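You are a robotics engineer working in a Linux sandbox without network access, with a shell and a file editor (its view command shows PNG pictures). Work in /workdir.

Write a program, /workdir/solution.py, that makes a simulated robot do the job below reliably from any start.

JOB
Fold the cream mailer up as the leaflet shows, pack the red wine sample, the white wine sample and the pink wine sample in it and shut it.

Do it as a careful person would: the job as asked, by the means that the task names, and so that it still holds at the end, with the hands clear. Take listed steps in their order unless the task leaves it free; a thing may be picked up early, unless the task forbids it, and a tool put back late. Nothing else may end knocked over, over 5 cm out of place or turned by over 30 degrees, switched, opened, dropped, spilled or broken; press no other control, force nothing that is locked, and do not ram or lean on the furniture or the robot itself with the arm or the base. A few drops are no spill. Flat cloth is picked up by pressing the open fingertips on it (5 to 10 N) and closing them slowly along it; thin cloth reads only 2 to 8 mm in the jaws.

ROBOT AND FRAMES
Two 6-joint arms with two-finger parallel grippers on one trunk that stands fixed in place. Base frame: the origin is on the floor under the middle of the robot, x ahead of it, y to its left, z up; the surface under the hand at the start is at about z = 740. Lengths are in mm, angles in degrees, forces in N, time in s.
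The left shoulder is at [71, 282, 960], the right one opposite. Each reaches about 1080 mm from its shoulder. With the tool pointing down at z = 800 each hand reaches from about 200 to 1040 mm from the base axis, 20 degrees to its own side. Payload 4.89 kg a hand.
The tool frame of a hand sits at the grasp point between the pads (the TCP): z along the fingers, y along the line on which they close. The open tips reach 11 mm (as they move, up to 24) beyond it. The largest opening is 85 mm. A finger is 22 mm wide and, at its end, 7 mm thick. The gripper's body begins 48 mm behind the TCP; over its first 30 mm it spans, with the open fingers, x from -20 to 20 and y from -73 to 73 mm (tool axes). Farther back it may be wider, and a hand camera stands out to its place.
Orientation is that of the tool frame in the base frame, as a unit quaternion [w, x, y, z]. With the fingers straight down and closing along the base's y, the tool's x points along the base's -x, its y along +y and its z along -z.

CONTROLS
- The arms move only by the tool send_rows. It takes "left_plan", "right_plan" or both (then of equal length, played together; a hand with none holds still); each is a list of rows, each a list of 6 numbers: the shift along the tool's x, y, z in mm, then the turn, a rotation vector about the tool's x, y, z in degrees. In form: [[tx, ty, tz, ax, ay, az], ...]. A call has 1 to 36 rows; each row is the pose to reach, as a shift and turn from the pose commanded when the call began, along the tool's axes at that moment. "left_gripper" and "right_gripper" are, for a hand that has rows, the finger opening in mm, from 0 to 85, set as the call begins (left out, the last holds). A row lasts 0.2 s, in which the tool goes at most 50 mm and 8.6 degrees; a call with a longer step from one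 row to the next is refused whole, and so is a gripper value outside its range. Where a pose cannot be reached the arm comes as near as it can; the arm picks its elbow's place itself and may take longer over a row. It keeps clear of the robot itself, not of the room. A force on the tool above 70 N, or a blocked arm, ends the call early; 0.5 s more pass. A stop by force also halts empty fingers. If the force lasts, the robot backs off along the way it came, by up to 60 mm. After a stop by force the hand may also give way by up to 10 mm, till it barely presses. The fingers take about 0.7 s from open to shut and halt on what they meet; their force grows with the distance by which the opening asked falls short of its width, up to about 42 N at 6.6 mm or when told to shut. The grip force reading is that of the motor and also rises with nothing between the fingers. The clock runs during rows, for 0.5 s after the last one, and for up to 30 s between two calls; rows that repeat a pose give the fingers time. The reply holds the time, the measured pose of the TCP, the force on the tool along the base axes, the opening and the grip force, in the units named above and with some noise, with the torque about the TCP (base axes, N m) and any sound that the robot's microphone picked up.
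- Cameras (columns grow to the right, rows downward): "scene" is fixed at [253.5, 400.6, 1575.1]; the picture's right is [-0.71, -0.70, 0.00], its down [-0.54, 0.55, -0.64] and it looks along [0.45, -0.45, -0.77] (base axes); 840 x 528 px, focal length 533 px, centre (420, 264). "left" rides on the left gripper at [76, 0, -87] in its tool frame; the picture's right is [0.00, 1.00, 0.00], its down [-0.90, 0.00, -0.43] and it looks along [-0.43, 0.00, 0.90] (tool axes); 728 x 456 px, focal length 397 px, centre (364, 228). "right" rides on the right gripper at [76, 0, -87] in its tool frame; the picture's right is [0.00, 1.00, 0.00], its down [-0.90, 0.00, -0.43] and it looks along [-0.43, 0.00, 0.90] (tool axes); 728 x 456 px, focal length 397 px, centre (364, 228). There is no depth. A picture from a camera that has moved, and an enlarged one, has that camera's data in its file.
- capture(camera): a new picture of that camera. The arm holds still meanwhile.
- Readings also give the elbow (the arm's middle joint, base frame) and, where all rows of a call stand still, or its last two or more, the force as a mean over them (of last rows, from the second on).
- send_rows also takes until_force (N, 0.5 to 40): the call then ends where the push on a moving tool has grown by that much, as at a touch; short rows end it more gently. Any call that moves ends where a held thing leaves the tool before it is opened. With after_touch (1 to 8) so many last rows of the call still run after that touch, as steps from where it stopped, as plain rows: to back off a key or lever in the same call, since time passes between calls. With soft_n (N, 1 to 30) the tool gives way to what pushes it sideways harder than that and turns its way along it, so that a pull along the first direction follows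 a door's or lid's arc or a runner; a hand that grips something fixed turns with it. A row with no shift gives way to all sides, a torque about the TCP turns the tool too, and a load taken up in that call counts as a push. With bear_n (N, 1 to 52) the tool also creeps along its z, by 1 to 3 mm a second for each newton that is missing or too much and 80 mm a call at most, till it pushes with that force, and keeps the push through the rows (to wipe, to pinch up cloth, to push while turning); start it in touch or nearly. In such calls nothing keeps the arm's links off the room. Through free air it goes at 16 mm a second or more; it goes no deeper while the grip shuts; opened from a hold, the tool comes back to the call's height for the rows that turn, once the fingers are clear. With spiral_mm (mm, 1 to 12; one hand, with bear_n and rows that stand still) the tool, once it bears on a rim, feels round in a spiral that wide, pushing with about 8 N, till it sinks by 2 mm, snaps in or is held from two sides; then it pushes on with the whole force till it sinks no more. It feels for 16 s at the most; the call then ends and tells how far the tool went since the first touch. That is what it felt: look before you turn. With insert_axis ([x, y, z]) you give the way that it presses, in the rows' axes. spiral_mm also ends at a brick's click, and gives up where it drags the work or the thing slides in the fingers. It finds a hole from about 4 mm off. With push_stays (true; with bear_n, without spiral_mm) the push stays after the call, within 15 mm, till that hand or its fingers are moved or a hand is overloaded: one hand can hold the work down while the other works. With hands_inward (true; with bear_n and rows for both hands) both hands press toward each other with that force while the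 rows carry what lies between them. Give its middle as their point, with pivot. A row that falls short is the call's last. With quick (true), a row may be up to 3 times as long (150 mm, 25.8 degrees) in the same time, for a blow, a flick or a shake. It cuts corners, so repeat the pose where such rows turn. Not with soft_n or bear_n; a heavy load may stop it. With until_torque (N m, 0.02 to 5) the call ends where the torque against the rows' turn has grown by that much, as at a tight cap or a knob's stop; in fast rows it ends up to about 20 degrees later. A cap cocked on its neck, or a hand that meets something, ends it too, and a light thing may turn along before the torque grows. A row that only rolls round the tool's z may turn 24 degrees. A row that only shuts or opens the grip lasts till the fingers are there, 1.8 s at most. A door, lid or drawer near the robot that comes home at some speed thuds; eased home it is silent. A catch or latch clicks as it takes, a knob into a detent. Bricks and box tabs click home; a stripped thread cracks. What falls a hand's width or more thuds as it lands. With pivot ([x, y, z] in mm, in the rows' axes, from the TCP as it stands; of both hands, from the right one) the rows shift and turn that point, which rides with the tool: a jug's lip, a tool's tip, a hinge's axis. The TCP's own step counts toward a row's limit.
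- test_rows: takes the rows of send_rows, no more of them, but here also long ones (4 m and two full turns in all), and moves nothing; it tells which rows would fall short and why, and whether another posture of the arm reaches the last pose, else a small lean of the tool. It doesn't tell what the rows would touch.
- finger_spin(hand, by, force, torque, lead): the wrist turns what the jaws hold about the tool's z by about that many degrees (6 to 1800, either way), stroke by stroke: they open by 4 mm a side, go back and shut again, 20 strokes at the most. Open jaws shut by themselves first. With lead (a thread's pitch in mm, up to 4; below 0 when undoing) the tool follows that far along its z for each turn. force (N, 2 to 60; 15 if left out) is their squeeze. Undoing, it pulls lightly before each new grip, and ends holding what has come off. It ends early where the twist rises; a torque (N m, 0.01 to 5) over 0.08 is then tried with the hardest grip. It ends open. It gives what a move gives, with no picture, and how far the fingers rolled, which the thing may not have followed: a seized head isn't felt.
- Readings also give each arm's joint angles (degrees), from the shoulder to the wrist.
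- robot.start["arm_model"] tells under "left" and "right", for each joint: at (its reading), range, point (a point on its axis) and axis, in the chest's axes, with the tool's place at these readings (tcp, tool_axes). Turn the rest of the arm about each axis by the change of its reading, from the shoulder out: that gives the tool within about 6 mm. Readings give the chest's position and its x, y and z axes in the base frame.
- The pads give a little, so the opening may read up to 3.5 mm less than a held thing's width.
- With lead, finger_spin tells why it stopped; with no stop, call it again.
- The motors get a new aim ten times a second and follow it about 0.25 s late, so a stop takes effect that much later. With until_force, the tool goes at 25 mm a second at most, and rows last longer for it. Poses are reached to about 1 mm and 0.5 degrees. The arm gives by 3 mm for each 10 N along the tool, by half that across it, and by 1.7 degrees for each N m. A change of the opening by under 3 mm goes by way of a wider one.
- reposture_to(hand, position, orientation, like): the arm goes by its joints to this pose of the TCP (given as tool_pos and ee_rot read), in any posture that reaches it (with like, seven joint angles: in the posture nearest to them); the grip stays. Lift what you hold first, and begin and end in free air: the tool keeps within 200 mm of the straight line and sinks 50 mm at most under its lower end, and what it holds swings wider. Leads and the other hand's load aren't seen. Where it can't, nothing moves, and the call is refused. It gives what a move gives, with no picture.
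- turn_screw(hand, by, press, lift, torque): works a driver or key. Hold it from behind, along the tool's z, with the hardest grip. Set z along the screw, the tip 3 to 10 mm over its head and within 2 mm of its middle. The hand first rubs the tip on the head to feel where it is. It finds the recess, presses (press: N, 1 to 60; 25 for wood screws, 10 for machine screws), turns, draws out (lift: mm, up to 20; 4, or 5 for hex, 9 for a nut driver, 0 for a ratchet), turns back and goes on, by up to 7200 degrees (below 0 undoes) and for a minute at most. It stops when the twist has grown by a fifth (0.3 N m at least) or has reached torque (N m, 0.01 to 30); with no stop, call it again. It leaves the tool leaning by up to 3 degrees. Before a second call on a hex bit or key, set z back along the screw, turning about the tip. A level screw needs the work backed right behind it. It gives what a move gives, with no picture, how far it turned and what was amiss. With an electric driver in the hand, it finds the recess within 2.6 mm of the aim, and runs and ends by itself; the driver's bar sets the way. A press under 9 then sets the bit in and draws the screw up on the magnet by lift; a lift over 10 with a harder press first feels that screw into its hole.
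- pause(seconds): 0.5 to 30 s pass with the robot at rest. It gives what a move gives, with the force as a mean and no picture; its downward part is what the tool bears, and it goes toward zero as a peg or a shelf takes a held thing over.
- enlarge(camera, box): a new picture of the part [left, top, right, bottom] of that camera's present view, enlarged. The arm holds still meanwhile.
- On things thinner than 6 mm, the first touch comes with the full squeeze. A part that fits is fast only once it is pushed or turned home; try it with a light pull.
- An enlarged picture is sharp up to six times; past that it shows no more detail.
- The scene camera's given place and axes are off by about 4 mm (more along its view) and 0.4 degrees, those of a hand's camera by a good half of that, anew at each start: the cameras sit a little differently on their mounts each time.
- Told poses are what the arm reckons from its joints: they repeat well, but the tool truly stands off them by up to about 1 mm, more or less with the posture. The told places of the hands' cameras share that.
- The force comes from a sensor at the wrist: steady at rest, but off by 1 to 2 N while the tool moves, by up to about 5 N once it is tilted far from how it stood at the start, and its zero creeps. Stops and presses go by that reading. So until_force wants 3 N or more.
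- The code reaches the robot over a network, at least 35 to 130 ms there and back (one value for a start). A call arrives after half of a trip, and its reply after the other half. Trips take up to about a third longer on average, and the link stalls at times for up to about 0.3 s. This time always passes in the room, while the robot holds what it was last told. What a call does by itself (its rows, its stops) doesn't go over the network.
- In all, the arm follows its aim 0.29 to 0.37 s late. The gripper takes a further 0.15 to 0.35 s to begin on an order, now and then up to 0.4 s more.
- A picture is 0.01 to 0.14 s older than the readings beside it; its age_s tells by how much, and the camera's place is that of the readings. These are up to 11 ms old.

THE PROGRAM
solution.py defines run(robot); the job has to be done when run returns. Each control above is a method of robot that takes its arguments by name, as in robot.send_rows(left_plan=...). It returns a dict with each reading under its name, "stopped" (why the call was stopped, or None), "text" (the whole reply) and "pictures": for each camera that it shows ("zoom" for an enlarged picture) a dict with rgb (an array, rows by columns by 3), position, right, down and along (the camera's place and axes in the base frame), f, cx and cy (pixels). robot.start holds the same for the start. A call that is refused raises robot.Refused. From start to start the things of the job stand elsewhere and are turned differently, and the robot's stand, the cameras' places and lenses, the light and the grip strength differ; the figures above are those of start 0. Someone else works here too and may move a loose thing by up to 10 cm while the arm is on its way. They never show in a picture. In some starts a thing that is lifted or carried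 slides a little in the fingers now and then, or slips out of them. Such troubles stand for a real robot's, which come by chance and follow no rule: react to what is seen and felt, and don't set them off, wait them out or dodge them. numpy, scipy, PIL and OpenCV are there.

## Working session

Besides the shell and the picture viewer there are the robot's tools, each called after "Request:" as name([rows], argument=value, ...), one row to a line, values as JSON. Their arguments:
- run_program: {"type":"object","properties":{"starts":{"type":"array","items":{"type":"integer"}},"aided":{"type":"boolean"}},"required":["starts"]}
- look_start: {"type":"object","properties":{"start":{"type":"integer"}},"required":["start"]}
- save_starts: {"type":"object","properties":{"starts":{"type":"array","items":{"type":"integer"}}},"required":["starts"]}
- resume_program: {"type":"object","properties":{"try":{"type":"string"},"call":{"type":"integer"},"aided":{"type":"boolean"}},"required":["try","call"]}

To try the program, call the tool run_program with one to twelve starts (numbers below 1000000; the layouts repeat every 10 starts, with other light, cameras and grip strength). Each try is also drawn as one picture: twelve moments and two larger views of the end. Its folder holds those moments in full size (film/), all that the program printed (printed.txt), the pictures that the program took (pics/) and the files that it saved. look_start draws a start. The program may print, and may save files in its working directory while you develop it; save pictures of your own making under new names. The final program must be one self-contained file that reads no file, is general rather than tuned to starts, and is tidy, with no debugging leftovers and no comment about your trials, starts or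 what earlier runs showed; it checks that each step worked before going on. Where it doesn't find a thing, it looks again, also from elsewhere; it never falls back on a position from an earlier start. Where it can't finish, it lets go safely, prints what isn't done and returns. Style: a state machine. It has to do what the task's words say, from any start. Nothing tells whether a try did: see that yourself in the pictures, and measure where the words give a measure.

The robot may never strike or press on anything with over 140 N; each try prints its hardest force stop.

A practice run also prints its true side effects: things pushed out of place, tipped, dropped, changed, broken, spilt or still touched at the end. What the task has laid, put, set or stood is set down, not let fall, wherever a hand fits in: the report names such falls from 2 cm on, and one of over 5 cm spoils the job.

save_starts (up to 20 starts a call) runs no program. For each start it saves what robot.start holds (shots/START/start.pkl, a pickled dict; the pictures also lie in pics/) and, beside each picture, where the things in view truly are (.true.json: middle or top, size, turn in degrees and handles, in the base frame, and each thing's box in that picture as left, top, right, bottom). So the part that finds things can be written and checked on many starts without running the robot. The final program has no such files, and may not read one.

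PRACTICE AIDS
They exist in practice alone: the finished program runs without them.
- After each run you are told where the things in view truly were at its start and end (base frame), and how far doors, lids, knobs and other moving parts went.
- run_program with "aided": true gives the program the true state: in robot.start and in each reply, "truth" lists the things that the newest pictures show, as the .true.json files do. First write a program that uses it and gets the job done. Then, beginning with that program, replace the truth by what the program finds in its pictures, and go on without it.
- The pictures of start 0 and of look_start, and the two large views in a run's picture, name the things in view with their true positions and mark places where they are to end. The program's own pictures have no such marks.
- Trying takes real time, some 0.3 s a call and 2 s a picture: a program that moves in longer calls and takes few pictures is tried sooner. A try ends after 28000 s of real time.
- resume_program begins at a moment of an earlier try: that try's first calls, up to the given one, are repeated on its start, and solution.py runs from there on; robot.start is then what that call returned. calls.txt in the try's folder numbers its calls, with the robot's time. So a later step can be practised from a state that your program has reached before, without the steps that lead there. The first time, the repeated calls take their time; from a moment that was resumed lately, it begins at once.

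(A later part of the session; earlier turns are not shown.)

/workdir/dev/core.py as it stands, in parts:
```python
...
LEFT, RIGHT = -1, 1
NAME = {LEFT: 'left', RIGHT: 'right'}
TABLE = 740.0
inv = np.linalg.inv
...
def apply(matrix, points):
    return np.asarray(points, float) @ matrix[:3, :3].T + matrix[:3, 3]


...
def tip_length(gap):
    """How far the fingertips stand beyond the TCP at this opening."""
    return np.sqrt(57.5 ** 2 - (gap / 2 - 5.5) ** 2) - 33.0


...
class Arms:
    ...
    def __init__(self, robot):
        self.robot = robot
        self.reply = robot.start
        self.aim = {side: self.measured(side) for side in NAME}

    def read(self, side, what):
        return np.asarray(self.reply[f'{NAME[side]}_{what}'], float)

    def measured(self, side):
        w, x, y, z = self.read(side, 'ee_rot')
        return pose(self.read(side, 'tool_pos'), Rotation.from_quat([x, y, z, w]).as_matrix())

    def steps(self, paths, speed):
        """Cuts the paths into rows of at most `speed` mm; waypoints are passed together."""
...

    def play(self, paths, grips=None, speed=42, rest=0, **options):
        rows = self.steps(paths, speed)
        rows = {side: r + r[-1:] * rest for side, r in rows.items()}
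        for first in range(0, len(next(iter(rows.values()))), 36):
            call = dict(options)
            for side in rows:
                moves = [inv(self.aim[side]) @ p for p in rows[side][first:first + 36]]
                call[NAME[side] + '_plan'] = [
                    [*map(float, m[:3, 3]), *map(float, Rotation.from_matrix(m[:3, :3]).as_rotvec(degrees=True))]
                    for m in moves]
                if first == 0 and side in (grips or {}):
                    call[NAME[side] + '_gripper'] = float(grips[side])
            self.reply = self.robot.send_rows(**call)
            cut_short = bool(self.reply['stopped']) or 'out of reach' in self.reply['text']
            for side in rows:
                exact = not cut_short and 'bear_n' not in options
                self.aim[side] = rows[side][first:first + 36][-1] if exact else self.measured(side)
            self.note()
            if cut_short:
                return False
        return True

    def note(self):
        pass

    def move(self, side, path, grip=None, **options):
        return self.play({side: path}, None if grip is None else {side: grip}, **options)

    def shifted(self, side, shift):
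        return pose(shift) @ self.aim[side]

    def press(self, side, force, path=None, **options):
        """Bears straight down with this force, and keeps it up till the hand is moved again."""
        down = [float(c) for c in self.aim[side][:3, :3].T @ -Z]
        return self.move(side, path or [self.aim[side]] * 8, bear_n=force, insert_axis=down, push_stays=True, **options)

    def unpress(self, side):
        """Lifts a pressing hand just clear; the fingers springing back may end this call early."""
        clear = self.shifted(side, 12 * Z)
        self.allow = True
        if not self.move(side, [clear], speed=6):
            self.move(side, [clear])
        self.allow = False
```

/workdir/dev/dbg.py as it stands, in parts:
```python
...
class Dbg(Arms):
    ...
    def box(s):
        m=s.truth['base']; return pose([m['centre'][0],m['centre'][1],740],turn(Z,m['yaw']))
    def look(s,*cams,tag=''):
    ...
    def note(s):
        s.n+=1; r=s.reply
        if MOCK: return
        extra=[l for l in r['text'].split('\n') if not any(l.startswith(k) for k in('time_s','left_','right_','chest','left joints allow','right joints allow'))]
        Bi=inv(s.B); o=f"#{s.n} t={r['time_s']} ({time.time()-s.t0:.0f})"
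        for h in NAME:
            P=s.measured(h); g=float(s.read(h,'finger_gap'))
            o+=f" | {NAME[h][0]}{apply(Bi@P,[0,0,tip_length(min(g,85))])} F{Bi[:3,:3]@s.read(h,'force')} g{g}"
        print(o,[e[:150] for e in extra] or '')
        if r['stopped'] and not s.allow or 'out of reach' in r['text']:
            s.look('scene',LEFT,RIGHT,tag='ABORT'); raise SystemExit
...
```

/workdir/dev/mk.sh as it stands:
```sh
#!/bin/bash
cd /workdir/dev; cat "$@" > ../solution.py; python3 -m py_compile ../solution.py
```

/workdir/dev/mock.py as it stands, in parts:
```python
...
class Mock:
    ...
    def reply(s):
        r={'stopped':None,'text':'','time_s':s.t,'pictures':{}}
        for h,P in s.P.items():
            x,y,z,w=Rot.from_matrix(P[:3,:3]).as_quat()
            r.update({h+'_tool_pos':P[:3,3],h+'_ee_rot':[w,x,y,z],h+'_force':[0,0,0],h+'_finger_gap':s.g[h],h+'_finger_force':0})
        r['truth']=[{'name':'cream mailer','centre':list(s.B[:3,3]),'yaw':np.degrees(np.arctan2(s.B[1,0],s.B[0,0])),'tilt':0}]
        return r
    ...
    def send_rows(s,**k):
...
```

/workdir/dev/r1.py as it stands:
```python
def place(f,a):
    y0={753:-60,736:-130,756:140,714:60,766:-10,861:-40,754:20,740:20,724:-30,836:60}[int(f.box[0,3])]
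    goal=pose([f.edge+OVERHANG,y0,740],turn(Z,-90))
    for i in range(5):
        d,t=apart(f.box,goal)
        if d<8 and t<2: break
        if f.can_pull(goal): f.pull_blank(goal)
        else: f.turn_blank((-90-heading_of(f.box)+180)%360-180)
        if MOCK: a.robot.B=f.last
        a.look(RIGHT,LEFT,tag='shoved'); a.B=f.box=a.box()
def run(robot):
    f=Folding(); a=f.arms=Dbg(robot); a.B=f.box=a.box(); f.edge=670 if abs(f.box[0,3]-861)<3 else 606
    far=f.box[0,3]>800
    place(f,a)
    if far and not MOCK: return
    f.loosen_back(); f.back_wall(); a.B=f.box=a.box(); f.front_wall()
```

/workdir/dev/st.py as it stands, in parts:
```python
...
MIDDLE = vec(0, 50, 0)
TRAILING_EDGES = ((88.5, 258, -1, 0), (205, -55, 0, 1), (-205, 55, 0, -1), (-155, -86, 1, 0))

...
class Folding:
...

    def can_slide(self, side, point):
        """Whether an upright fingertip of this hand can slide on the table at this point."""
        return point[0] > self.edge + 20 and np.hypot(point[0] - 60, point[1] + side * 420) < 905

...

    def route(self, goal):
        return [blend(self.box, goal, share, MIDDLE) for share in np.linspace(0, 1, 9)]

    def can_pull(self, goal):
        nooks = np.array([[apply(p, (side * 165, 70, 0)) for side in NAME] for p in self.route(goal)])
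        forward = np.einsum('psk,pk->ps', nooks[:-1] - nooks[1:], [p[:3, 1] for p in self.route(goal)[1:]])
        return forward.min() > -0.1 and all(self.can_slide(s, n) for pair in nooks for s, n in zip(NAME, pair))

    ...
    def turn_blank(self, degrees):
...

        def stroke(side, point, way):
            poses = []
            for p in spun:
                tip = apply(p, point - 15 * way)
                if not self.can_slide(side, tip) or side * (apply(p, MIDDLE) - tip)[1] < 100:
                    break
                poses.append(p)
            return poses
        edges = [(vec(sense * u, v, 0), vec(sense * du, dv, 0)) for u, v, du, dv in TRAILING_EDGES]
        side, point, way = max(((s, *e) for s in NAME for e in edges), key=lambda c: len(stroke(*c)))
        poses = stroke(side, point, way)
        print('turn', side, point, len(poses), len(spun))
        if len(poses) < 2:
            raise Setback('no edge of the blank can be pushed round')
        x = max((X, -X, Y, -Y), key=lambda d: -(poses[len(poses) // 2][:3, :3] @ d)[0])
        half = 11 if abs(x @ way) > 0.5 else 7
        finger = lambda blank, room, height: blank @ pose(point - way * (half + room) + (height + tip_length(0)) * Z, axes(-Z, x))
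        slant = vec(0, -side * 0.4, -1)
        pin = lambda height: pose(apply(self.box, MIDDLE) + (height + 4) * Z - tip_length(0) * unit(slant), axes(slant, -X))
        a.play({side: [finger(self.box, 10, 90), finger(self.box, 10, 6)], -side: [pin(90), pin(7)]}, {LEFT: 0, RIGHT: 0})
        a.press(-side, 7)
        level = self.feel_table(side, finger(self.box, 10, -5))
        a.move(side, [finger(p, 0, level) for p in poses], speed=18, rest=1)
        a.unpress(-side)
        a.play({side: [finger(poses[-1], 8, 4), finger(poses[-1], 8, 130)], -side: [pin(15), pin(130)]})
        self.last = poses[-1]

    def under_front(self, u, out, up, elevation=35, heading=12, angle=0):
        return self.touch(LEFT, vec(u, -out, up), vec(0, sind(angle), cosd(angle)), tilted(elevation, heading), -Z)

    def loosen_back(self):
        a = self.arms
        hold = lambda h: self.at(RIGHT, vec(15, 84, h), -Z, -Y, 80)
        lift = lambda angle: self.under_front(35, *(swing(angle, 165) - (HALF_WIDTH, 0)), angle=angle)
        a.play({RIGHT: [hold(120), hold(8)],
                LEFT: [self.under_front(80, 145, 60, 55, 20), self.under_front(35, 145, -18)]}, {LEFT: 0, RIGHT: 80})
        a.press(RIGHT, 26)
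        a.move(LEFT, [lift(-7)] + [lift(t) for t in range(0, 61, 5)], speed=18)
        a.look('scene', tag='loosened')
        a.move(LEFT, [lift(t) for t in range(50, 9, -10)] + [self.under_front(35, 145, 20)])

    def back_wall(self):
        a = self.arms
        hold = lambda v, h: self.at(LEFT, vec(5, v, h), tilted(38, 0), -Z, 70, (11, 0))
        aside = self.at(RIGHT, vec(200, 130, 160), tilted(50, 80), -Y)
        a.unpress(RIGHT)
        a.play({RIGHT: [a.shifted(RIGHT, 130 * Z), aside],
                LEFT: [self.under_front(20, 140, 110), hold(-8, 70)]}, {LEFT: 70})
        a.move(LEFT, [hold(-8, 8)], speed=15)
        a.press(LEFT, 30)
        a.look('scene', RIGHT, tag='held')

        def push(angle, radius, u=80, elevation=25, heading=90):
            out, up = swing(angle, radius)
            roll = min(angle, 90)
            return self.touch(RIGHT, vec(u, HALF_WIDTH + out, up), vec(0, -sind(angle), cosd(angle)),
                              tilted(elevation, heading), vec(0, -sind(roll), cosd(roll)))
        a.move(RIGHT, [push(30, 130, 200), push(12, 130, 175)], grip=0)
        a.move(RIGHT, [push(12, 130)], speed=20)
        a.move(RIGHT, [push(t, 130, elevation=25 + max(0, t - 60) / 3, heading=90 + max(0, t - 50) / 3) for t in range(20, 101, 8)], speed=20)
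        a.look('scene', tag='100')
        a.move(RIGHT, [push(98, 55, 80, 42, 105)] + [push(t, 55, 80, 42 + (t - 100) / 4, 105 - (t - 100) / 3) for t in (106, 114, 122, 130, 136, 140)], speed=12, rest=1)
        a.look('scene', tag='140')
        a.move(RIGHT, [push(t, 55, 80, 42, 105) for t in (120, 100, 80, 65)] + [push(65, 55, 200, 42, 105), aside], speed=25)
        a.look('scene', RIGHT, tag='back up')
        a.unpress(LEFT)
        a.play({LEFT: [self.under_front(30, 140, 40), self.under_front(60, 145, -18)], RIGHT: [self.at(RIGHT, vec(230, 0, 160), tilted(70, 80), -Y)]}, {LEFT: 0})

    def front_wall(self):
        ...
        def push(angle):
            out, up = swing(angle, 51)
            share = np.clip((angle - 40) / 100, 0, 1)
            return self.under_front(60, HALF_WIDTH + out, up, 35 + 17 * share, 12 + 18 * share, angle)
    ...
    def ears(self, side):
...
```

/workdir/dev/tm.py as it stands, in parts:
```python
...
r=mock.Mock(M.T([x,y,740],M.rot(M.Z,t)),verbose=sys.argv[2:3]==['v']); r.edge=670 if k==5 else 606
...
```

View /workdir/pics/m.png

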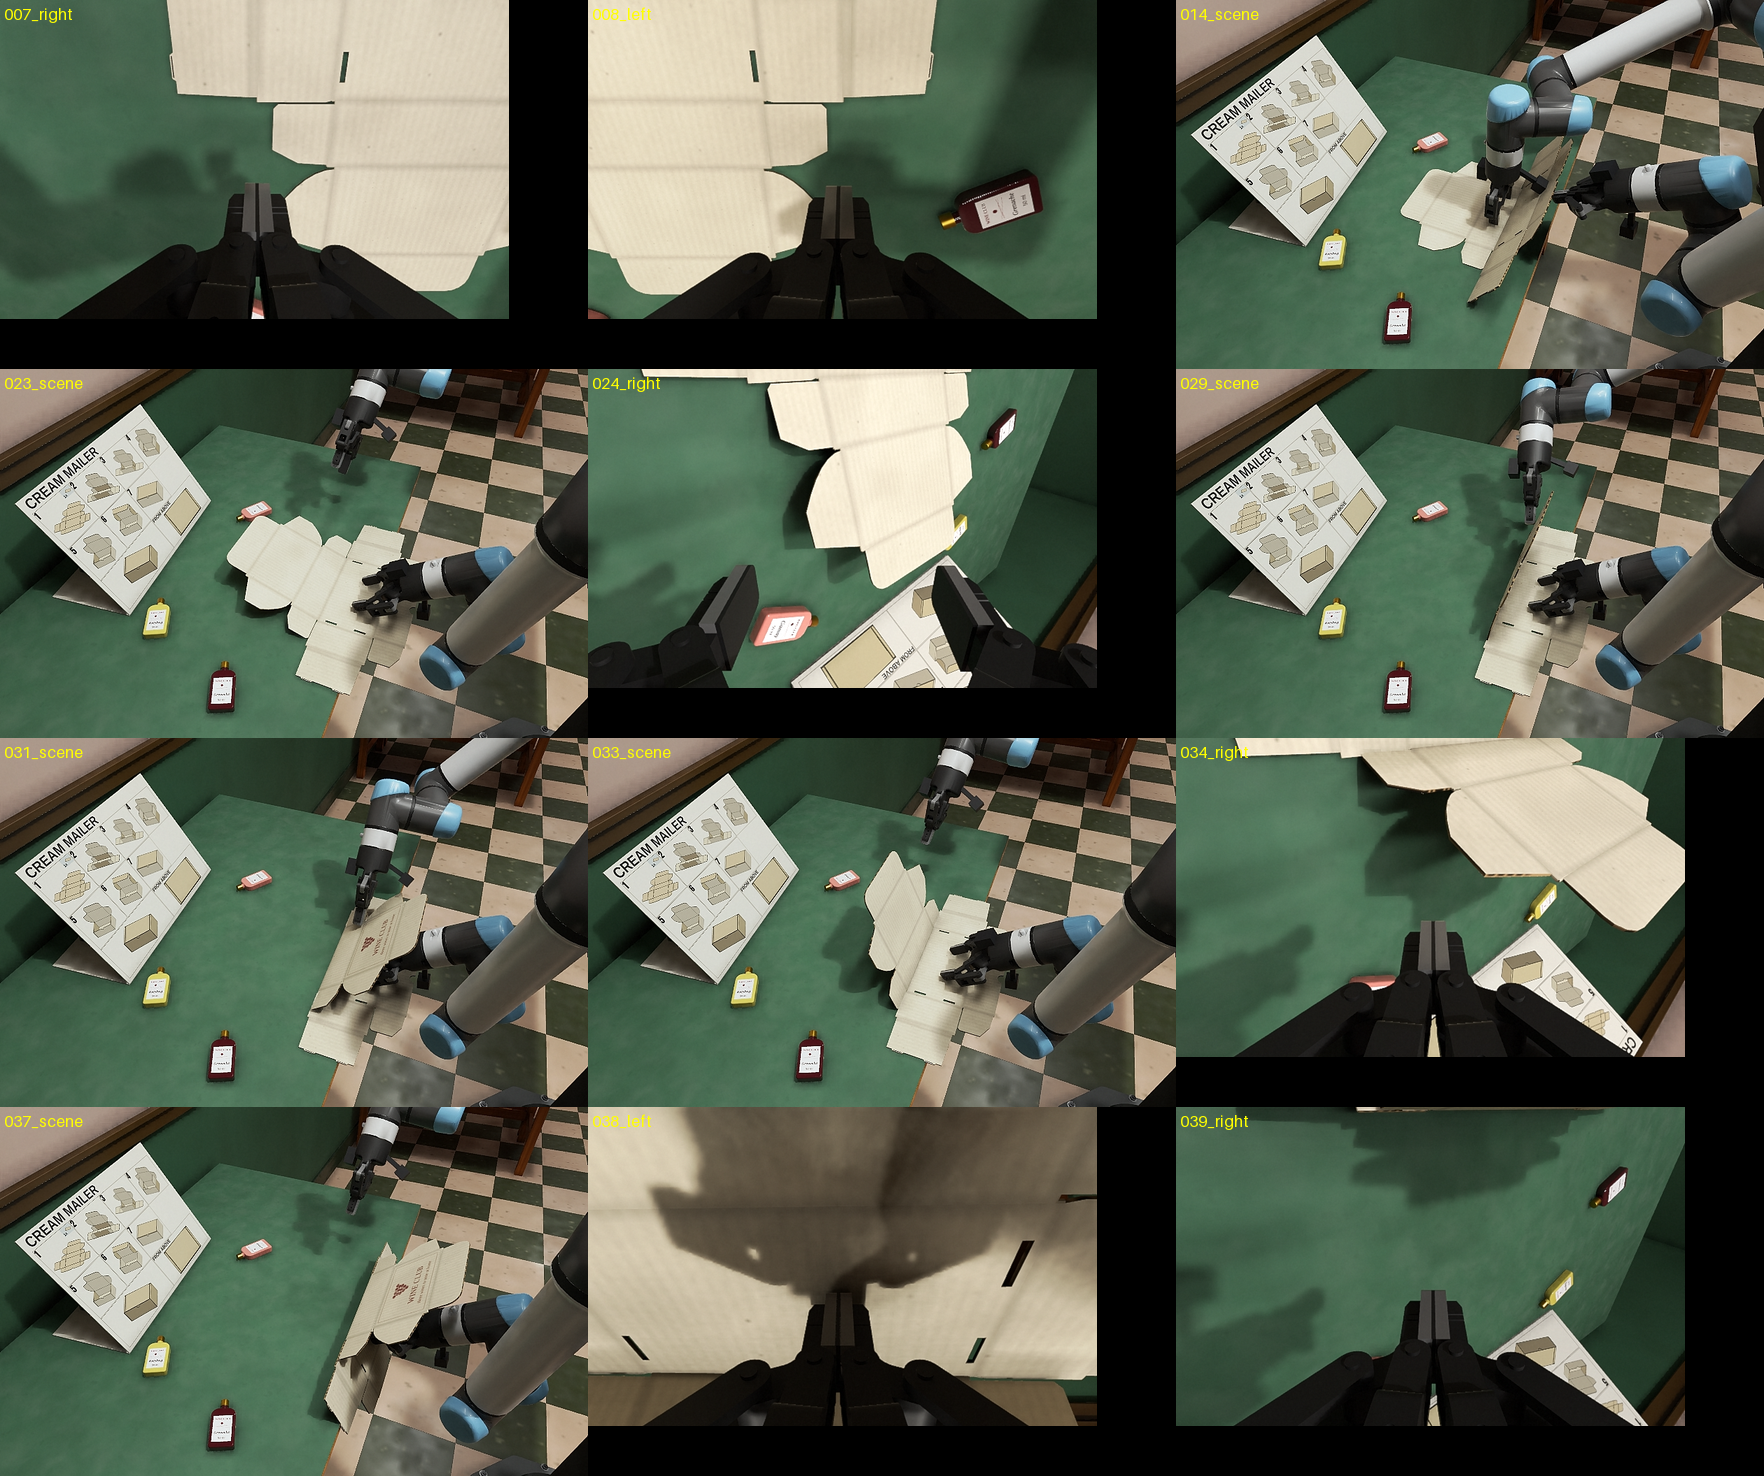

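```bash
cd /workdir/dev; cat mock.py tm.py; cat model.py | head -120; cat dr.py
```

```text
"""kinematic stand-in for the robot: checks reach / clearances of every row"""
import sys, numpy as np, pickle
import model as M
from scipy.spatial.transform import Rotation as Rot
class Mock:
    mock=True
    class Refused(Exception): pass
    def __init__(s,B,verbose=True):
        s.B=B; s.P={'left':M.T([600,330,1000],M.frame(-M.Z,-M.X)),'right':M.T([600,-250,1040],M.frame(-M.Z,-M.X))}; s.g={'left':85,'right':85}
        s.t=0; s.n=0; s.A={}; s.verbose=verbose; s.q={h:M.ik(h,P)['q'] for h,P in s.P.items()}; s.ims=[]; s.start=s.reply()
    def reply(s):
        r={'stopped':None,'text':'','time_s':s.t,'pictures':{}}
        for h,P in s.P.items():
            x,y,z,w=Rot.from_matrix(P[:3,:3]).as_quat()
            r.update({h+'_tool_pos':P[:3,3],h+'_ee_rot':[w,x,y,z],h+'_force':[0,0,0],h+'_finger_gap':s.g[h],h+'_finger_force':0})
        r['truth']=[{'name':'cream mailer','centre':list(s.B[:3,3]),'yaw':np.degrees(np.arctan2(s.B[1,0],s.B[0,0])),'tilt':0}]
        return r
    def capture(s,camera): s.n+=1; return s.reply()
    def send_rows(s,**k):
        s.n+=1; P0=dict(s.P); hs=[h for h in P0 if h+'_plan' in k]; N=len(k[hs[0]+'_plan'])
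        for h in hs: s.g[h]=k.get(h+'_gripper',s.g[h])
        W=dict(D=0,q5=90,q6=0,dq=0,gg=999,aa=999,tab=999,arm=999,q3=0); bad=''
        for i in range(N):
            for h in hs:
                r=k[h+'_plan'][i]; P=P0[h]@M.T(r[:3],Rot.from_rotvec(r[3:],degrees=True).as_matrix())
                d,a=M.dist(s.P[h],P)
                if d>50 or a>8.6: bad+=' STEP'
                s.P[h]=P; K=M.ik(h,P); q=K['q']
                if not K['ok']: bad+=f' UNREACH{i}'
                W['D']=max(W['D'],K['D']); W['q5']=min(W['q5'],q[4],180-q[4]); W['q6']=max(W['q6'],abs(q[5])); W['q3']=max(W['q3'],q[2]); W['dq']=max(W['dq'],abs(q-s.q[h]).max()); s.q[h]=q
                p=M.tf(P,np.vstack(M.gripper(s.g[h])[2:])); p=p[p[:,0]>s.edge-3]
                if len(p): W['tab']=min(W['tab'],p[:,2].min()-740)
                W['arm']=min(W['arm'],min([min(a[2],b[2])-r-740 for a,b,r in K['caps'] if max(a[0],b[0])+r>s.edge]+[999]))
            if i%3==0 or i==N-1:
                R=M.check(s.B,{h:(s.P[h],s.g[h]) for h in s.P},quiet=True); W['gg']=min(W['gg'],R['gg']); W['aa']=min(W['aa'],R['aa'])
        if 'bear_n' in k or 'until_force' in k:
            for h in hs:
                z=M.tf(s.P[h],np.vstack(M.gripper(s.g[h])))[:,2].min()
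                if z<760: s.P[h]=M.T([0,0,(743 if 'bear_n' in k else 740)-z])@s.P[h]
        s.t+=N*.2+.6
        warn=bad or W['D']>800 or W['q5']<15 or W['q6']>165 or W['dq']>20 or W['gg']<15 or W['aa']<15 or W['tab']<-1 or W['arm']<25
        if s.verbose or warn: print(f"#{s.n} t={s.t:.0f} {'+'.join(hs)} {N}rows",' '.join(f'{a}={b:.0f}' for a,b in W.items()),'<<<<'+bad if warn else '')
        r=s.reply()
        if 'until_force' in k: r['stopped']='force'
        return r
import sys; sys.path.insert(0,'/workdir'); sys.path.insert(0,'/workdir/dev')
import numpy as np, solution as S, mock, model as M, pickle
LAY=[(753,-89,-110),(736,-152,-91),(756,189,-65),(714,83,-84),(766,79,-130),(861,-40,129),(754,69,-52),(740,-12,-75),(724,-12,-71),(836,54,55)]
k=int(sys.argv[1]); x,y,t=LAY[k] if len(sys.argv)<4 else eval(sys.argv[3])
r=mock.Mock(M.T([x,y,740],M.rot(M.Z,t)),verbose=sys.argv[2:3]==['v']); r.edge=670 if k==5 else 606
logs=[]
old=S.Dbg.__init__
def init(s,robot): old(s,robot); logs.append(s.log)
S.Dbg.__init__=init
S.MOCK=True; S.run(r); print('time',r.t); pickle.dump(logs[0],open('/workdir/dev/mocklog.pkl','wb'))
"""Offline model: arms, grippers, mailer; reach, clearance and drawing."""
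import numpy as np, cv2
from scipy.spatial import cKDTree, ConvexHull
from lib0 import *
def ik(h,P):
    """joint angles + link points, usual posture. returns None when out of reach"""
    m=1 if h=='left' else -1
    M=np.diag([1,m,1.]); p=M@P[:3,3]; z=M@P[:3,2]; x=M@P[:3,0]
    wc=p-242*z; S=V(60,420,960); d=wc-S; r=np.hypot(d[0],d[1])
    if r<135: return None
    a=np.arctan2(d[1],d[0])+np.arcsin(134/r)
    f=V(np.cos(a),np.sin(a),0); n=V(-np.sin(a),np.cos(a),0)
    j5=np.cross(z,n); s5=np.linalg.norm(j5); j5/=s5
    w2=wc-100*j5; w1=w2+127*n
    rr=(w1-S)@f; hh=w1[2]-960; D=np.hypot(rr,hh)
    c=(D*D-425**2-392**2)/(2*425*392)
    ok=c<np.cos(np.radians(2)); c=min(c,1)
    q3=np.arccos(c); q2=np.arctan2(rr,hh)-np.arctan2(392*np.sin(q3),425+392*np.cos(q3))
    el=S-7*n+425*(f*np.sin(q2)+Z*np.cos(q2))
    q4=np.degrees(q2+q3)+90-np.degrees(np.arctan2(j5@f,j5[2]))
    q4=(q4+66)%360-66
    q5=np.degrees(np.arctan2(s5,-z@n))
    ref=-j5; q6=np.degrees(np.arctan2(np.cross(ref,x)@z,ref@x))
    q=V(-np.degrees(a),np.degrees(q2),np.degrees(q3),q4,q5,q6)
    caps=[(S-138*n,el-131*n,56),(el-150*n,el+30*n,60),(el,w1,42),(w1+50*n,w2,43),(w2-55*j5,wc,43),(wc-58*z,wc+100*z,43)]
    return dict(q=q,D=D,ok=ok and abs(q6)<175 and q4<273 and q5<170,caps=[(M@u,M@v,r) for u,v,r in caps])
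def boxv(x0,x1,y0,y1,z0,z1): return np.array([[x,y,z] for x in(x0,x1) for y in(y0,y1) for z in(z0,z1)],float)
def prism(w,yz): return np.array([[x,y,z] for x in(-w,w) for y,z in yz],float)
def bar(w,a,b,r):
    t=np.radians(np.arange(0,360,45)); return prism(w,[(c[0]+r*np.cos(k),c[1]+r*np.sin(k)) for c in(a,b) for k in t])
def tipz(g): return -77.5+np.sqrt(57.5**2-(g/2-5.5)**2)+44.5
def gripper(g):
    y=g/2; t=tipz(g); parts=[]
    al=np.arcsin(37/57.5)-np.arcsin((y-5.5)/57.5)
    drv=(30.6+31.5*np.cos(al)+3.76*np.sin(al),-83.5+31.5*np.sin(al)-3.76*np.cos(al))
    side=[boxv(-11,11,y,y+7,t-37.5,t),prism(8,[(y+7,t-5),(y+12,t-7),(y+14.5,t-37),(y+7,t-37)]),
          bar(13.5,(y+7.7,t-44.5),(y+25.7,t-51),6.5),bar(13.5,(y+25.7,t-51),drv,6),bar(19.5,(y+7.7,t-44.5),(13.2,-77.5),6),bar(12,drv,(30.6,-83.5),7)]
    for s in side: parts+=[s,s*[1,-1,1]]
    k=np.radians(np.arange(0,360,30))
    parts.append(boxv(-30,30,-42,42,-95,-70))
    parts.append(np.array([[38*np.cos(a),38*np.sin(a),z] for a in k for z in(-142,-90)]))
    Rc=frame([-.43,0,.9],[.9,0,.43])
    parts.append(boxv(-15,15,-22,22,-28,0)@Rc.T+[76,0,-87])
    parts.append(bar(6,(0,0),(0,0),6)+[0,0,0]) ; parts[-1]=np.array([[x,yy,z] for x,z in((36,-135),(36,-123),(82,-108),(82,-120)) for yy in(-6,6)],float)
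    parts.append(boxv(-60,-36,-18,18,-122,-80))
    return parts
def sample(v,step=2.5):
    H=ConvexHull(v); out=[]
    for tri in v[H.simplices]:
        n=int(max(np.linalg.norm(tri-np.roll(tri,1,0),axis=1))/step)+1
        i,j=np.mgrid[0:n+1,0:n+1]; m=i+j<=n
        out.append(tri[0]+np.outer(i[m]/n,tri[1]-tri[0])+np.outer(j[m]/n,tri[2]-tri[0]))
    P=np.vstack(out); return P[np.unique(np.round(P/step*1.5),axis=0,return_index=True)[1]]
_c={}
def gpts(g):
    g=round(g)
    if g not in _c:
        L=[sample(v,2.5 if i<12 else 5) for i,v in enumerate(gripper(g))]
        _c[g]=(np.vstack(L),np.concatenate([[i]*len(l) for i,l in enumerate(L)]))
    return _c[g]
PN=['pad','pad','back','back','foll','foll','coup','coup','spr','spr','drv','drv','palm','base','cam','arm','plug']
def sym(h): return h+[(-u,v) for u,v in h[::-1]]
EAR=[(100,61.5),(151,61.5),(155,66),(155,106),(130,120),(100,122)]
PAN={'base':(None,None,None,sym([(103.2,-58.5),(103.2,58.5)])),
 'fw':('base',(0,-58.5),(-1,0),sym([(100,-58.5),(100,-123.7)])),
 'bw':('base',(0,58.5),(1,0),sym([(100,58.5),(100,123.7)])),
 'lid':('bw',(0,123.7),(1,0),sym([(93,123.7),(93,237)])),
 'tf':('lid',(0,237),(1,0),sym([(88.5,237),(88.5,279),(82,292),(69,297.5)]))}
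for c,m in(('r',1),('l',-1)):
    f=lambda L,k=1:[(m*u,k*v) for u,v in L]
    PAN[c+'fe']=('fw',(100*m,0),(0,-m),f(EAR,-1)); PAN[c+'be']=('bw',(100*m,0),(0,-m),f(EAR))
    PAN[c+'ow']=('base',(103.2*m,0),(0,-m),f([(103.2,-60),(168.3,-60),(168.3,60),(103.2,60)]))
    PAN[c+'wt']=(c+'ow',(168.3*m,0),(0,-m),f([(168.3,-56.7),(175.1,-56.7),(175.1,56.7),(168.3,56.7)]))
    PAN[c+'iw']=(c+'wt',(175.1*m,0),(0,-m),f([(175.1,-56.4),(239,-53.5),(239,53.5),(175.1,56.4)]))
    PAN[c+'lw']=('lid',(92*m,0),(0,-m),f([(92,126),(101,127),(111,131),(121,138),(141,161),(149,174),(149,211),(92,231)]))
def ptf(n,A):
    par,pv,ax,_=PAN[n]
    if par is None: return np.eye(4)
    R=rot([*ax,0],A.get(n,0)); p=V(*pv,1.5)
    return ptf(par,A)@T(p-R@p,R)
def ppt(n,A,u,v,z=1.5): return (ptf(n,A)@[u,v,z,1])[:3]
def panels(A): return {n:np.array([[u,v,z,1] for u,v in PAN[n][3] for z in(0.1,2.9)])@ptf(n,A).T[:,:3] for n in PAN}
def pdist(n,A,pts):
    """distance from points (box frame) to a panel"""
    I=inv(ptf(n,A)); q=pts@I[:3,:3].T+I[:3,3]; E=ConvexHull(np.array(PAN[n][3],float)).equations
    e=(q[:,:2]@E[:,:2].T+E[:,2]).max(1); zz=np.abs(q[:,2]-1.5)-1.4
    return np.where((e>0)|(zz>0),np.hypot(np.maximum(e,0),np.maximum(zz,0)),np.maximum(e,zz))
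def tf(P,pts): return pts@P[:3,:3].T+P[:3,3]
def segd(pts,a,b):
    d=b-a; t=np.clip((pts-a)@d/(d@d),0,1); return np.linalg.norm(pts-a-np.outer(t,d),axis=1)
def check(B,hands,A=None,near=6,tag='',quiet=False):
    """hands: {h:(pose in base frame, gap)}"""
    o=tag; K={}; G={}; res={}
    for h,(P,g) in hands.items():
        k=K[h]=ik(h,P); pts,lab=gpts(g); G[h]=W=tf(P,pts); Q=tf(inv(B),W)
        o+=f" | {h[0]} {'' if k['ok'] else 'UNREACH '}D{k['D']:.0f} q{np.round(k['q']).astype(int)}"
        zmin=min(min(a[2],b[2])-r for a,b,r in k['caps'])-740
        if zmin<25: o+=f' ARMLOW {zmin:.0f}'
        i=Q[:,2].argmin()
        if Q[i,2]<near: o+=f' table:{PN[lab[i]]}{Q[i,2]:.1f}'
        if A is not None:
            for n in PAN:
                d=pdist(n,A,Q); i=d.argmin(); res[h,n]=d[i]
                if d[i]<near: o+=f' {n}:{PN[lab[i]]}{d[i]:.1f}'
    if len(hands)==2:
        gg=cKDTree(G['left'][::3]).query(G['right'][::3])[0].min(); aa=1e9
        for h,k in(('left','right'),('right','left')):
            for a,b,r in K[h]['caps']:
                aa=min(aa,segd(G[k][::10],a,b).min()-r)
                for c,d,r2 in K[k]['caps']: aa=min(aa,segd(np.linspace(c,d,15),a,b).min()-r-r2)
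        o+=f' | grips {gg:.0f} arms {aa:.0f}'; res['gg']=gg; res['aa']=aa
    res['text']=o
    if not quiet: print(o)
    return res
def draw(B,hands,A,eye=(-.6,-1,.7),sc=1.3,size=(560,460),c=(0,20,70),arms=True,tag=''):
    objs=[(v,(225,205,150) if n[-1]!='e' else (230,170,120)) for n,v in panels(A).items()]
    for h,(P,g) in hands.items():
        col=(90,110,200) if h=='left' else (200,90,90)
        objs+=[(tf(inv(B)@P,v),col) for v in gripper(g)]
        if arms:
"""draw logged moments: dr.py logfile idx[:k=v,...] ..."""
import sys,pickle; from model import *
L=pickle.load(open(sys.argv[1],'rb')); ims=[]
if len(sys.argv)==2:
    for i,l in enumerate(L): print(i,l['n'],l['tag'])
    sys.exit()
for a in sys.argv[2:]:
    i,_,o=a.partition(':'); l=L[int(i)]; A=dict(l['A'])
    for kv in filter(None,o.split(',')): k,v=kv.split('='); A[k]=float(v)
    check(l['B'],l['H'],A,tag=l['tag'])
    ims+=[draw(l['B'],l['H'],A,tag=l['tag'],eye=e,arms=False,size=(460,380),sc=1.0) for e in((-.6,-1,.7),(1,0,0.001),(0.001,-1,0.001))]
sheet(ims)
```

```bash
cd /workdir/dev; python3 - <<'E'
import re
s=open('core.py').read()
a=s.index('    def play('); b=s.index('    def note(')
s=s[:a]+'''    def play(self, paths, grips=None, speed=42, rest=0, **options):
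        """Runs the paths; tells whether they were run to their ends."""
        rows = {side: r + r[-1:] * rest for side, r in self.steps(paths, speed).items()}
        while any(rows.values()):
            call = dict(options)
            for side in rows:
                moves = [inv(self.aim[side]) @ p for p in rows[side][:36]]
                call[NAME[side] + '_plan'] = [
                    [*map(float, m[:3, 3]), *map(float, Rotation.from_matrix(m[:3, :3]).as_rotvec(degrees=True))]
                    for m in moves]
                if side in (grips or {}):
                    call[NAME[side] + '_gripper'] = float(grips[side])
            grips = None
            self.reply = self.robot.send_rows(**call)
            stop = self.reply['stopped'] or ''
            cut_short = bool(stop) or 'out of reach' in self.reply['text']
            for side in rows:
                exact = not cut_short and 'bear_n' not in options
                self.aim[side] = rows[side][:36][-1] if exact else self.measured(side)
            self.note()
            if 'left the tool' in stop and not self.carrying:
                # Fingers that spring back from a press read as a lost hold: go on from there.
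                row = int(re.search(r'in row (\\d+)', self.reply['text']).group(1))
                rows = self.steps({side: r[min(row, len(r) - 1):] for side, r in rows.items()}, speed)
            elif cut_short:
                return False
            else:
                rows = {side: r[36:] for side, r in rows.items()}
        return True

'''+s[b:]
a=s.index('    def unpress(')
s=s[:a]+'''    def unpress(self, side, lift=20):
        """Lifts a pressing hand clear. Its commanded pose lay deeper than the measured one, so that is read anew."""
        self.move(side, [self.shifted(side, lift * Z)], speed=10)
        self.aim[side] = self.measured(side)
'''
s=s.replace("import numpy as np\n","import re\n\nimport numpy as np\n",1).replace("        self.reply = robot.start\n","        self.reply = robot.start\n        self.carrying = False\n")
open('core.py','w').write(s)
s=open('dbg.py').read()
s=s.replace("if r['stopped'] and not s.allow or","if r['stopped'] and not s.allow and 'left the tool' not in r['stopped'] and 'as was asked' not in r['stopped'] or")
open('dbg.py','w').write(s)
s=open('st.py').read()
s=s.replace("TRAILING_EDGES = ((88.5, 258, -1, 0), (205, -55, 0, 1), (-205, 55, 0, -1), (-155, -86, 1, 0))",
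"TRAILING_EDGES = ((88.5, 258, -1, 0), (205, -55, 0, 1), (-205, 55, 0, -1), (-155, -86, 1, 0), (149, 192, -1, 0), (115, -121, 0, 1))")
a=s.index('    def can_slide'); b=s.index('    def route')
s=s[:a]+'''    def sliding(self, side, points):
        """How many of these points an upright fingertip can follow at table height, without running into the table's edge."""
        beyond = points[:, 0] - self.edge
        near = np.hypot(points[:, 0] - 60, points[:, 1] + side * 420) < 905
        climbing = np.r_[abs(beyond[0]) < 20, (np.diff(beyond) > 0) & (beyond[1:] > -20) & (beyond[:-1] < 15)]
        return int(np.cumprod(near & ~climbing).sum())

    def feel_table(self, side, low):
        """Lowers a fingertip to the table; gives the height at which it slides with a light push."""
        a = self.arms
        if low[0, 3] < self.edge:
            a.move(side, [low])
            return -5
        a.move(side, [low], speed=2, until_force=3)
        return a.measured(side)[2, 3] - tip_length(0) - TABLE - 0.5

'''+s[b:]
s=s.replace("all(self.can_slide(s, n) for pair in nooks for s, n in zip(NAME, pair))","all(self.sliding(s, nooks[:, i]) == len(nooks) for i, s in enumerate(NAME))")
a=s.index('        def stroke('); b=s.index('        edges = [')
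s=s[:a]+'''        def stroke(side, point, way):
            tips = np.array([apply(p, point - 15 * way) for p in spun])
            aside = np.cumprod(side * (apply(self.box, MIDDLE) - tips)[:, 1] > 100).sum()
            return spun[:min(aside, self.sliding(side, tips))]
'''+s[b:]
s=s.replace("a.press(-side, 7)","a.press(-side, 14)")
s=s.replace("""        a.move(RIGHT, [push(30, 130, 200), push(12, 130, 175)], grip=0)
        a.move(RIGHT, [push(12, 130)], speed=20)
        a.move(RIGHT, [push(t, 130, elevation=25 + max(0, t - 60) / 3, heading=90 + max(0, t - 50) / 3) for t in range(20, 101, 8)], speed=20)
        a.look('scene', tag='100')
""","""        a.move(RIGHT, [push(30, 130, 200), push(10, 130, 175), push(10, 130, 122)], grip=0, speed=30)
        a.move(RIGHT, [push(t, 130, np.interp(t, (20, 70), (122, 80)), 25 + max(0, t - 60) / 3, 90 + max(0, t - 50) / 3) for t in range(20, 101, 8)], speed=20)
""")
s=s.replace("        a.look('scene', tag='loosened')\n","").replace("        a.look('scene', RIGHT, tag='held')\n","")
s=s.replace("a.look('scene', RIGHT, tag='back up')","a.look('scene', tag='back up')")
s=s.replace("""        a.play({LEFT: [self.under_front(30, 140, 40), self.under_front(60, 145, -18)],""","""        a.play({LEFT: [hold(-40, 30), self.under_front(30, 140, 40), self.under_front(60, 145, -18)],""")
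open('st.py','w').write(s)
s=open('r1.py').read()
s=s.replace("range(5)","range(7)")
s=s.replace("a.B=f.box=a.box(); f.front_wall()","a.B=f.box=a.box(); f.front_wall()\n    a.B=f.box=a.box(); f.ears(LEFT)")
open('r1.py','w').write(s)
E
./mk.sh core.py dbg.py st.py r1.py; for k in 5 9 4 6 3; do echo L$k; python3 tm.py $k; done
```

```text
L5
turn -1 [ 115. -121.    0.] 21 37
#8 LOOK shoved  ([np.float64(799.1843792578009), np.float64(-27.04850701284164), np.float64(740.0)], np.float64(-152.66666666666669), 0)
turn -1 [-155.  -86.    0.] 17 17
#9 t=18 left+right 14rows D=803 q5=68 q6=52 dq=11 gg=83 aa=108 tab=11 arm=122 q3=82 <<<<
#16 LOOK shoved  ([np.float64(772.1427019271514), np.float64(-71.46601955249184), np.float64(740.0)], np.float64(-90.00000000000001), 0)
#23 LOOK shoved  ([np.float64(700.0), np.float64(-40.0), np.float64(740.0)], np.float64(-89.99999999999999), 0)
#35 LOOK 140  ([np.float64(700.0), np.float64(-40.0), np.float64(740.0)], np.float64(-89.99999999999999), 0)
#37 LOOK back up  ([np.float64(700.0), np.float64(-40.0), np.float64(740.0)], np.float64(-89.99999999999999), 0)
#44 LOOK fw 140  ([np.float64(700.0), np.float64(-40.0), np.float64(740.0)], np.float64(-89.99999999999999), 0)
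#47 LOOK front up  ([np.float64(700.0), np.float64(-40.0), np.float64(740.0)], np.float64(-89.99999999999999), 0)
#51 LOOK ear pushed  ([np.float64(700.0), np.float64(-40.0), np.float64(740.0)], np.float64(-89.99999999999999), 0)
#53 LOOK ear  ([np.float64(700.0), np.float64(-40.0), np.float64(740.0)], np.float64(-89.99999999999999), 0)
#57 LOOK ear pushed  ([np.float64(700.0), np.float64(-40.0), np.float64(740.0)], np.float64(-89.99999999999999), 0)
#59 LOOK ear  ([np.float64(700.0), np.float64(-40.0), np.float64(740.0)], np.float64(-89.99999999999999), 0)
time 104.00000000000004
L9
turn 1 [-115. -121.    0.] 22 38
#8 LOOK shoved  ([np.float64(772.1120159377259), np.float64(38.246878484934506), np.float64(740.0)], np.float64(-27.297297297297284), 0)
turn -1 [-149.  192.    0.] 17 17
#14 t=28 left+right 4rows D=803 q5=70 q6=21 dq=6 gg=121 aa=154 tab=9 arm=127 q3=54 <<<<
#16 LOOK shoved  ([np.float64(745.0423977855504), np.float64(82.6788218175523), np.float64(740.0)], np.float64(-90.0), 0)
#23 LOOK shoved  ([np.float64(636.0), np.float64(60.0), np.float64(740.0)], np.float64(-89.99999999999999), 0)
#35 LOOK 140  ([np.float64(636.0), np.float64(60.0), np.float64(740.0)], np.float64(-89.99999999999999), 0)
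#37 LOOK back up  ([np.float64(636.0), np.float64(60.0), np.float64(740.0)], np.float64(-89.99999999999999), 0)
#44 LOOK fw 140  ([np.float64(636.0), np.float64(60.0), np.float64(740.0)], np.float64(-89.99999999999999), 0)
#47 LOOK front up  ([np.float64(636.0), np.float64(60.0), np.float64(740.0)], np.float64(-89.99999999999999), 0)
#51 LOOK ear pushed  ([np.float64(636.0), np.float64(60.0), np.float64(740.0)], np.float64(-89.99999999999999), 0)
#53 LOOK ear  ([np.float64(636.0), np.float64(60.0), np.float64(740.0)], np.float64(-89.99999999999999), 0)
#57 LOOK ear pushed  ([np.float64(636.0), np.float64(60.0), np.float64(740.0)], np.float64(-89.99999999999999), 0)
#59 LOOK ear  ([np.float64(636.0), np.float64(60.0), np.float64(740.0)], np.float64(-89.99999999999999), 0)
time 103.20000000000003
L4
turn -1 [-155.  -86.    0.] 12 12
#8 LOOK shoved  ([np.float64(754.3022221559489), np.float64(46.86061951567304), np.float64(740.0)], np.float64(-90.0), 0)
#15 LOOK shoved  ([np.float64(636.0), np.float64(-10.0), np.float64(740.0)], np.float64(-89.99999999999999), 0)
#27 LOOK 140  ([np.float64(636.0), np.float64(-10.0), np.float64(740.0)], np.float64(-89.99999999999999), 0)
#29 LOOK back up  ([np.float64(636.0), np.float64(-10.0), np.float64(740.0)], np.float64(-89.99999999999999), 0)
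#36 LOOK fw 140  ([np.float64(636.0), np.float64(-10.0), np.float64(740.0)], np.float64(-89.99999999999999), 0)
#39 LOOK front up  ([np.float64(636.0), np.float64(-10.0), np.float64(740.0)], np.float64(-89.99999999999999), 0)
#43 LOOK ear pushed  ([np.float64(636.0), np.float64(-10.0), np.float64(740.0)], np.float64(-89.99999999999999), 0)
#45 LOOK ear  ([np.float64(636.0), np.float64(-10.0), np.float64(740.0)], np.float64(-89.99999999999999), 0)
#49 LOOK ear pushed  ([np.float64(636.0), np.float64(-10.0), np.float64(740.0)], np.float64(-89.99999999999999), 0)
#51 LOOK ear  ([np.float64(636.0), np.float64(-10.0), np.float64(740.0)], np.float64(-89.99999999999999), 0)
time 89.80000000000001
L6
turn -1 [-149.  192.    0.] 11 11
#8 LOOK shoved  ([np.float64(743.4005376803361), np.float64(99.78307376628293), np.float64(740.0)], np.float64(-90.0), 0)
#15 LOOK shoved  ([np.float64(636.0), np.float64(20.0), np.float64(740.0)], np.float64(-89.99999999999999), 0)
#27 LOOK 140  ([np.float64(636.0), np.float64(20.0), np.float64(740.0)], np.float64(-89.99999999999999), 0)
#29 LOOK back up  ([np.float64(636.0), np.float64(20.0), np.float64(740.0)], np.float64(-89.99999999999999), 0)
#36 LOOK fw 140  ([np.float64(636.0), np.float64(20.0), np.float64(740.0)], np.float64(-89.99999999999999), 0)
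#39 LOOK front up  ([np.float64(636.0), np.float64(20.0), np.float64(740.0)], np.float64(-89.99999999999999), 0)
#43 LOOK ear pushed  ([np.float64(636.0), np.float64(20.0), np.float64(740.0)], np.float64(-89.99999999999999), 0)
#45 LOOK ear  ([np.float64(636.0), np.float64(20.0), np.float64(740.0)], np.float64(-89.99999999999999), 0)
#49 LOOK ear pushed  ([np.float64(636.0), np.float64(20.0), np.float64(740.0)], np.float64(-89.99999999999999), 0)
#51 LOOK ear  ([np.float64(636.0), np.float64(20.0), np.float64(740.0)], np.float64(-89.99999999999999), 0)
time 89.60000000000002
L3
#7 LOOK shoved  ([np.float64(636.0), np.float64(60.0), np.float64(740.0)], np.float64(-89.99999999999999), 0)
#19 LOOK 140  ([np.float64(636.0), np.float64(60.0), np.float64(740.0)], np.float64(-89.99999999999999), 0)
#21 LOOK back up  ([np.float64(636.0), np.float64(60.0), np.float64(740.0)], np.float64(-89.99999999999999), 0)
#28 LOOK fw 140  ([np.float64(636.0), np.float64(60.0), np.float64(740.0)], np.float64(-89.99999999999999), 0)
#31 LOOK front up  ([np.float64(636.0), np.float64(60.0), np.float64(740.0)], np.float64(-89.99999999999999), 0)
#35 LOOK ear pushed  ([np.float64(636.0), np.float64(60.0), np.float64(740.0)], np.float64(-89.99999999999999), 0)
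#37 LOOK ear  ([np.float64(636.0), np.float64(60.0), np.float64(740.0)], np.float64(-89.99999999999999), 0)
#41 LOOK ear pushed  ([np.float64(636.0), np.float64(60.0), np.float64(740.0)], np.float64(-89.99999999999999), 0)
#43 LOOK ear  ([np.float64(636.0), np.float64(60.0), np.float64(740.0)], np.float64(-89.99999999999999), 0)
time 76.2
```

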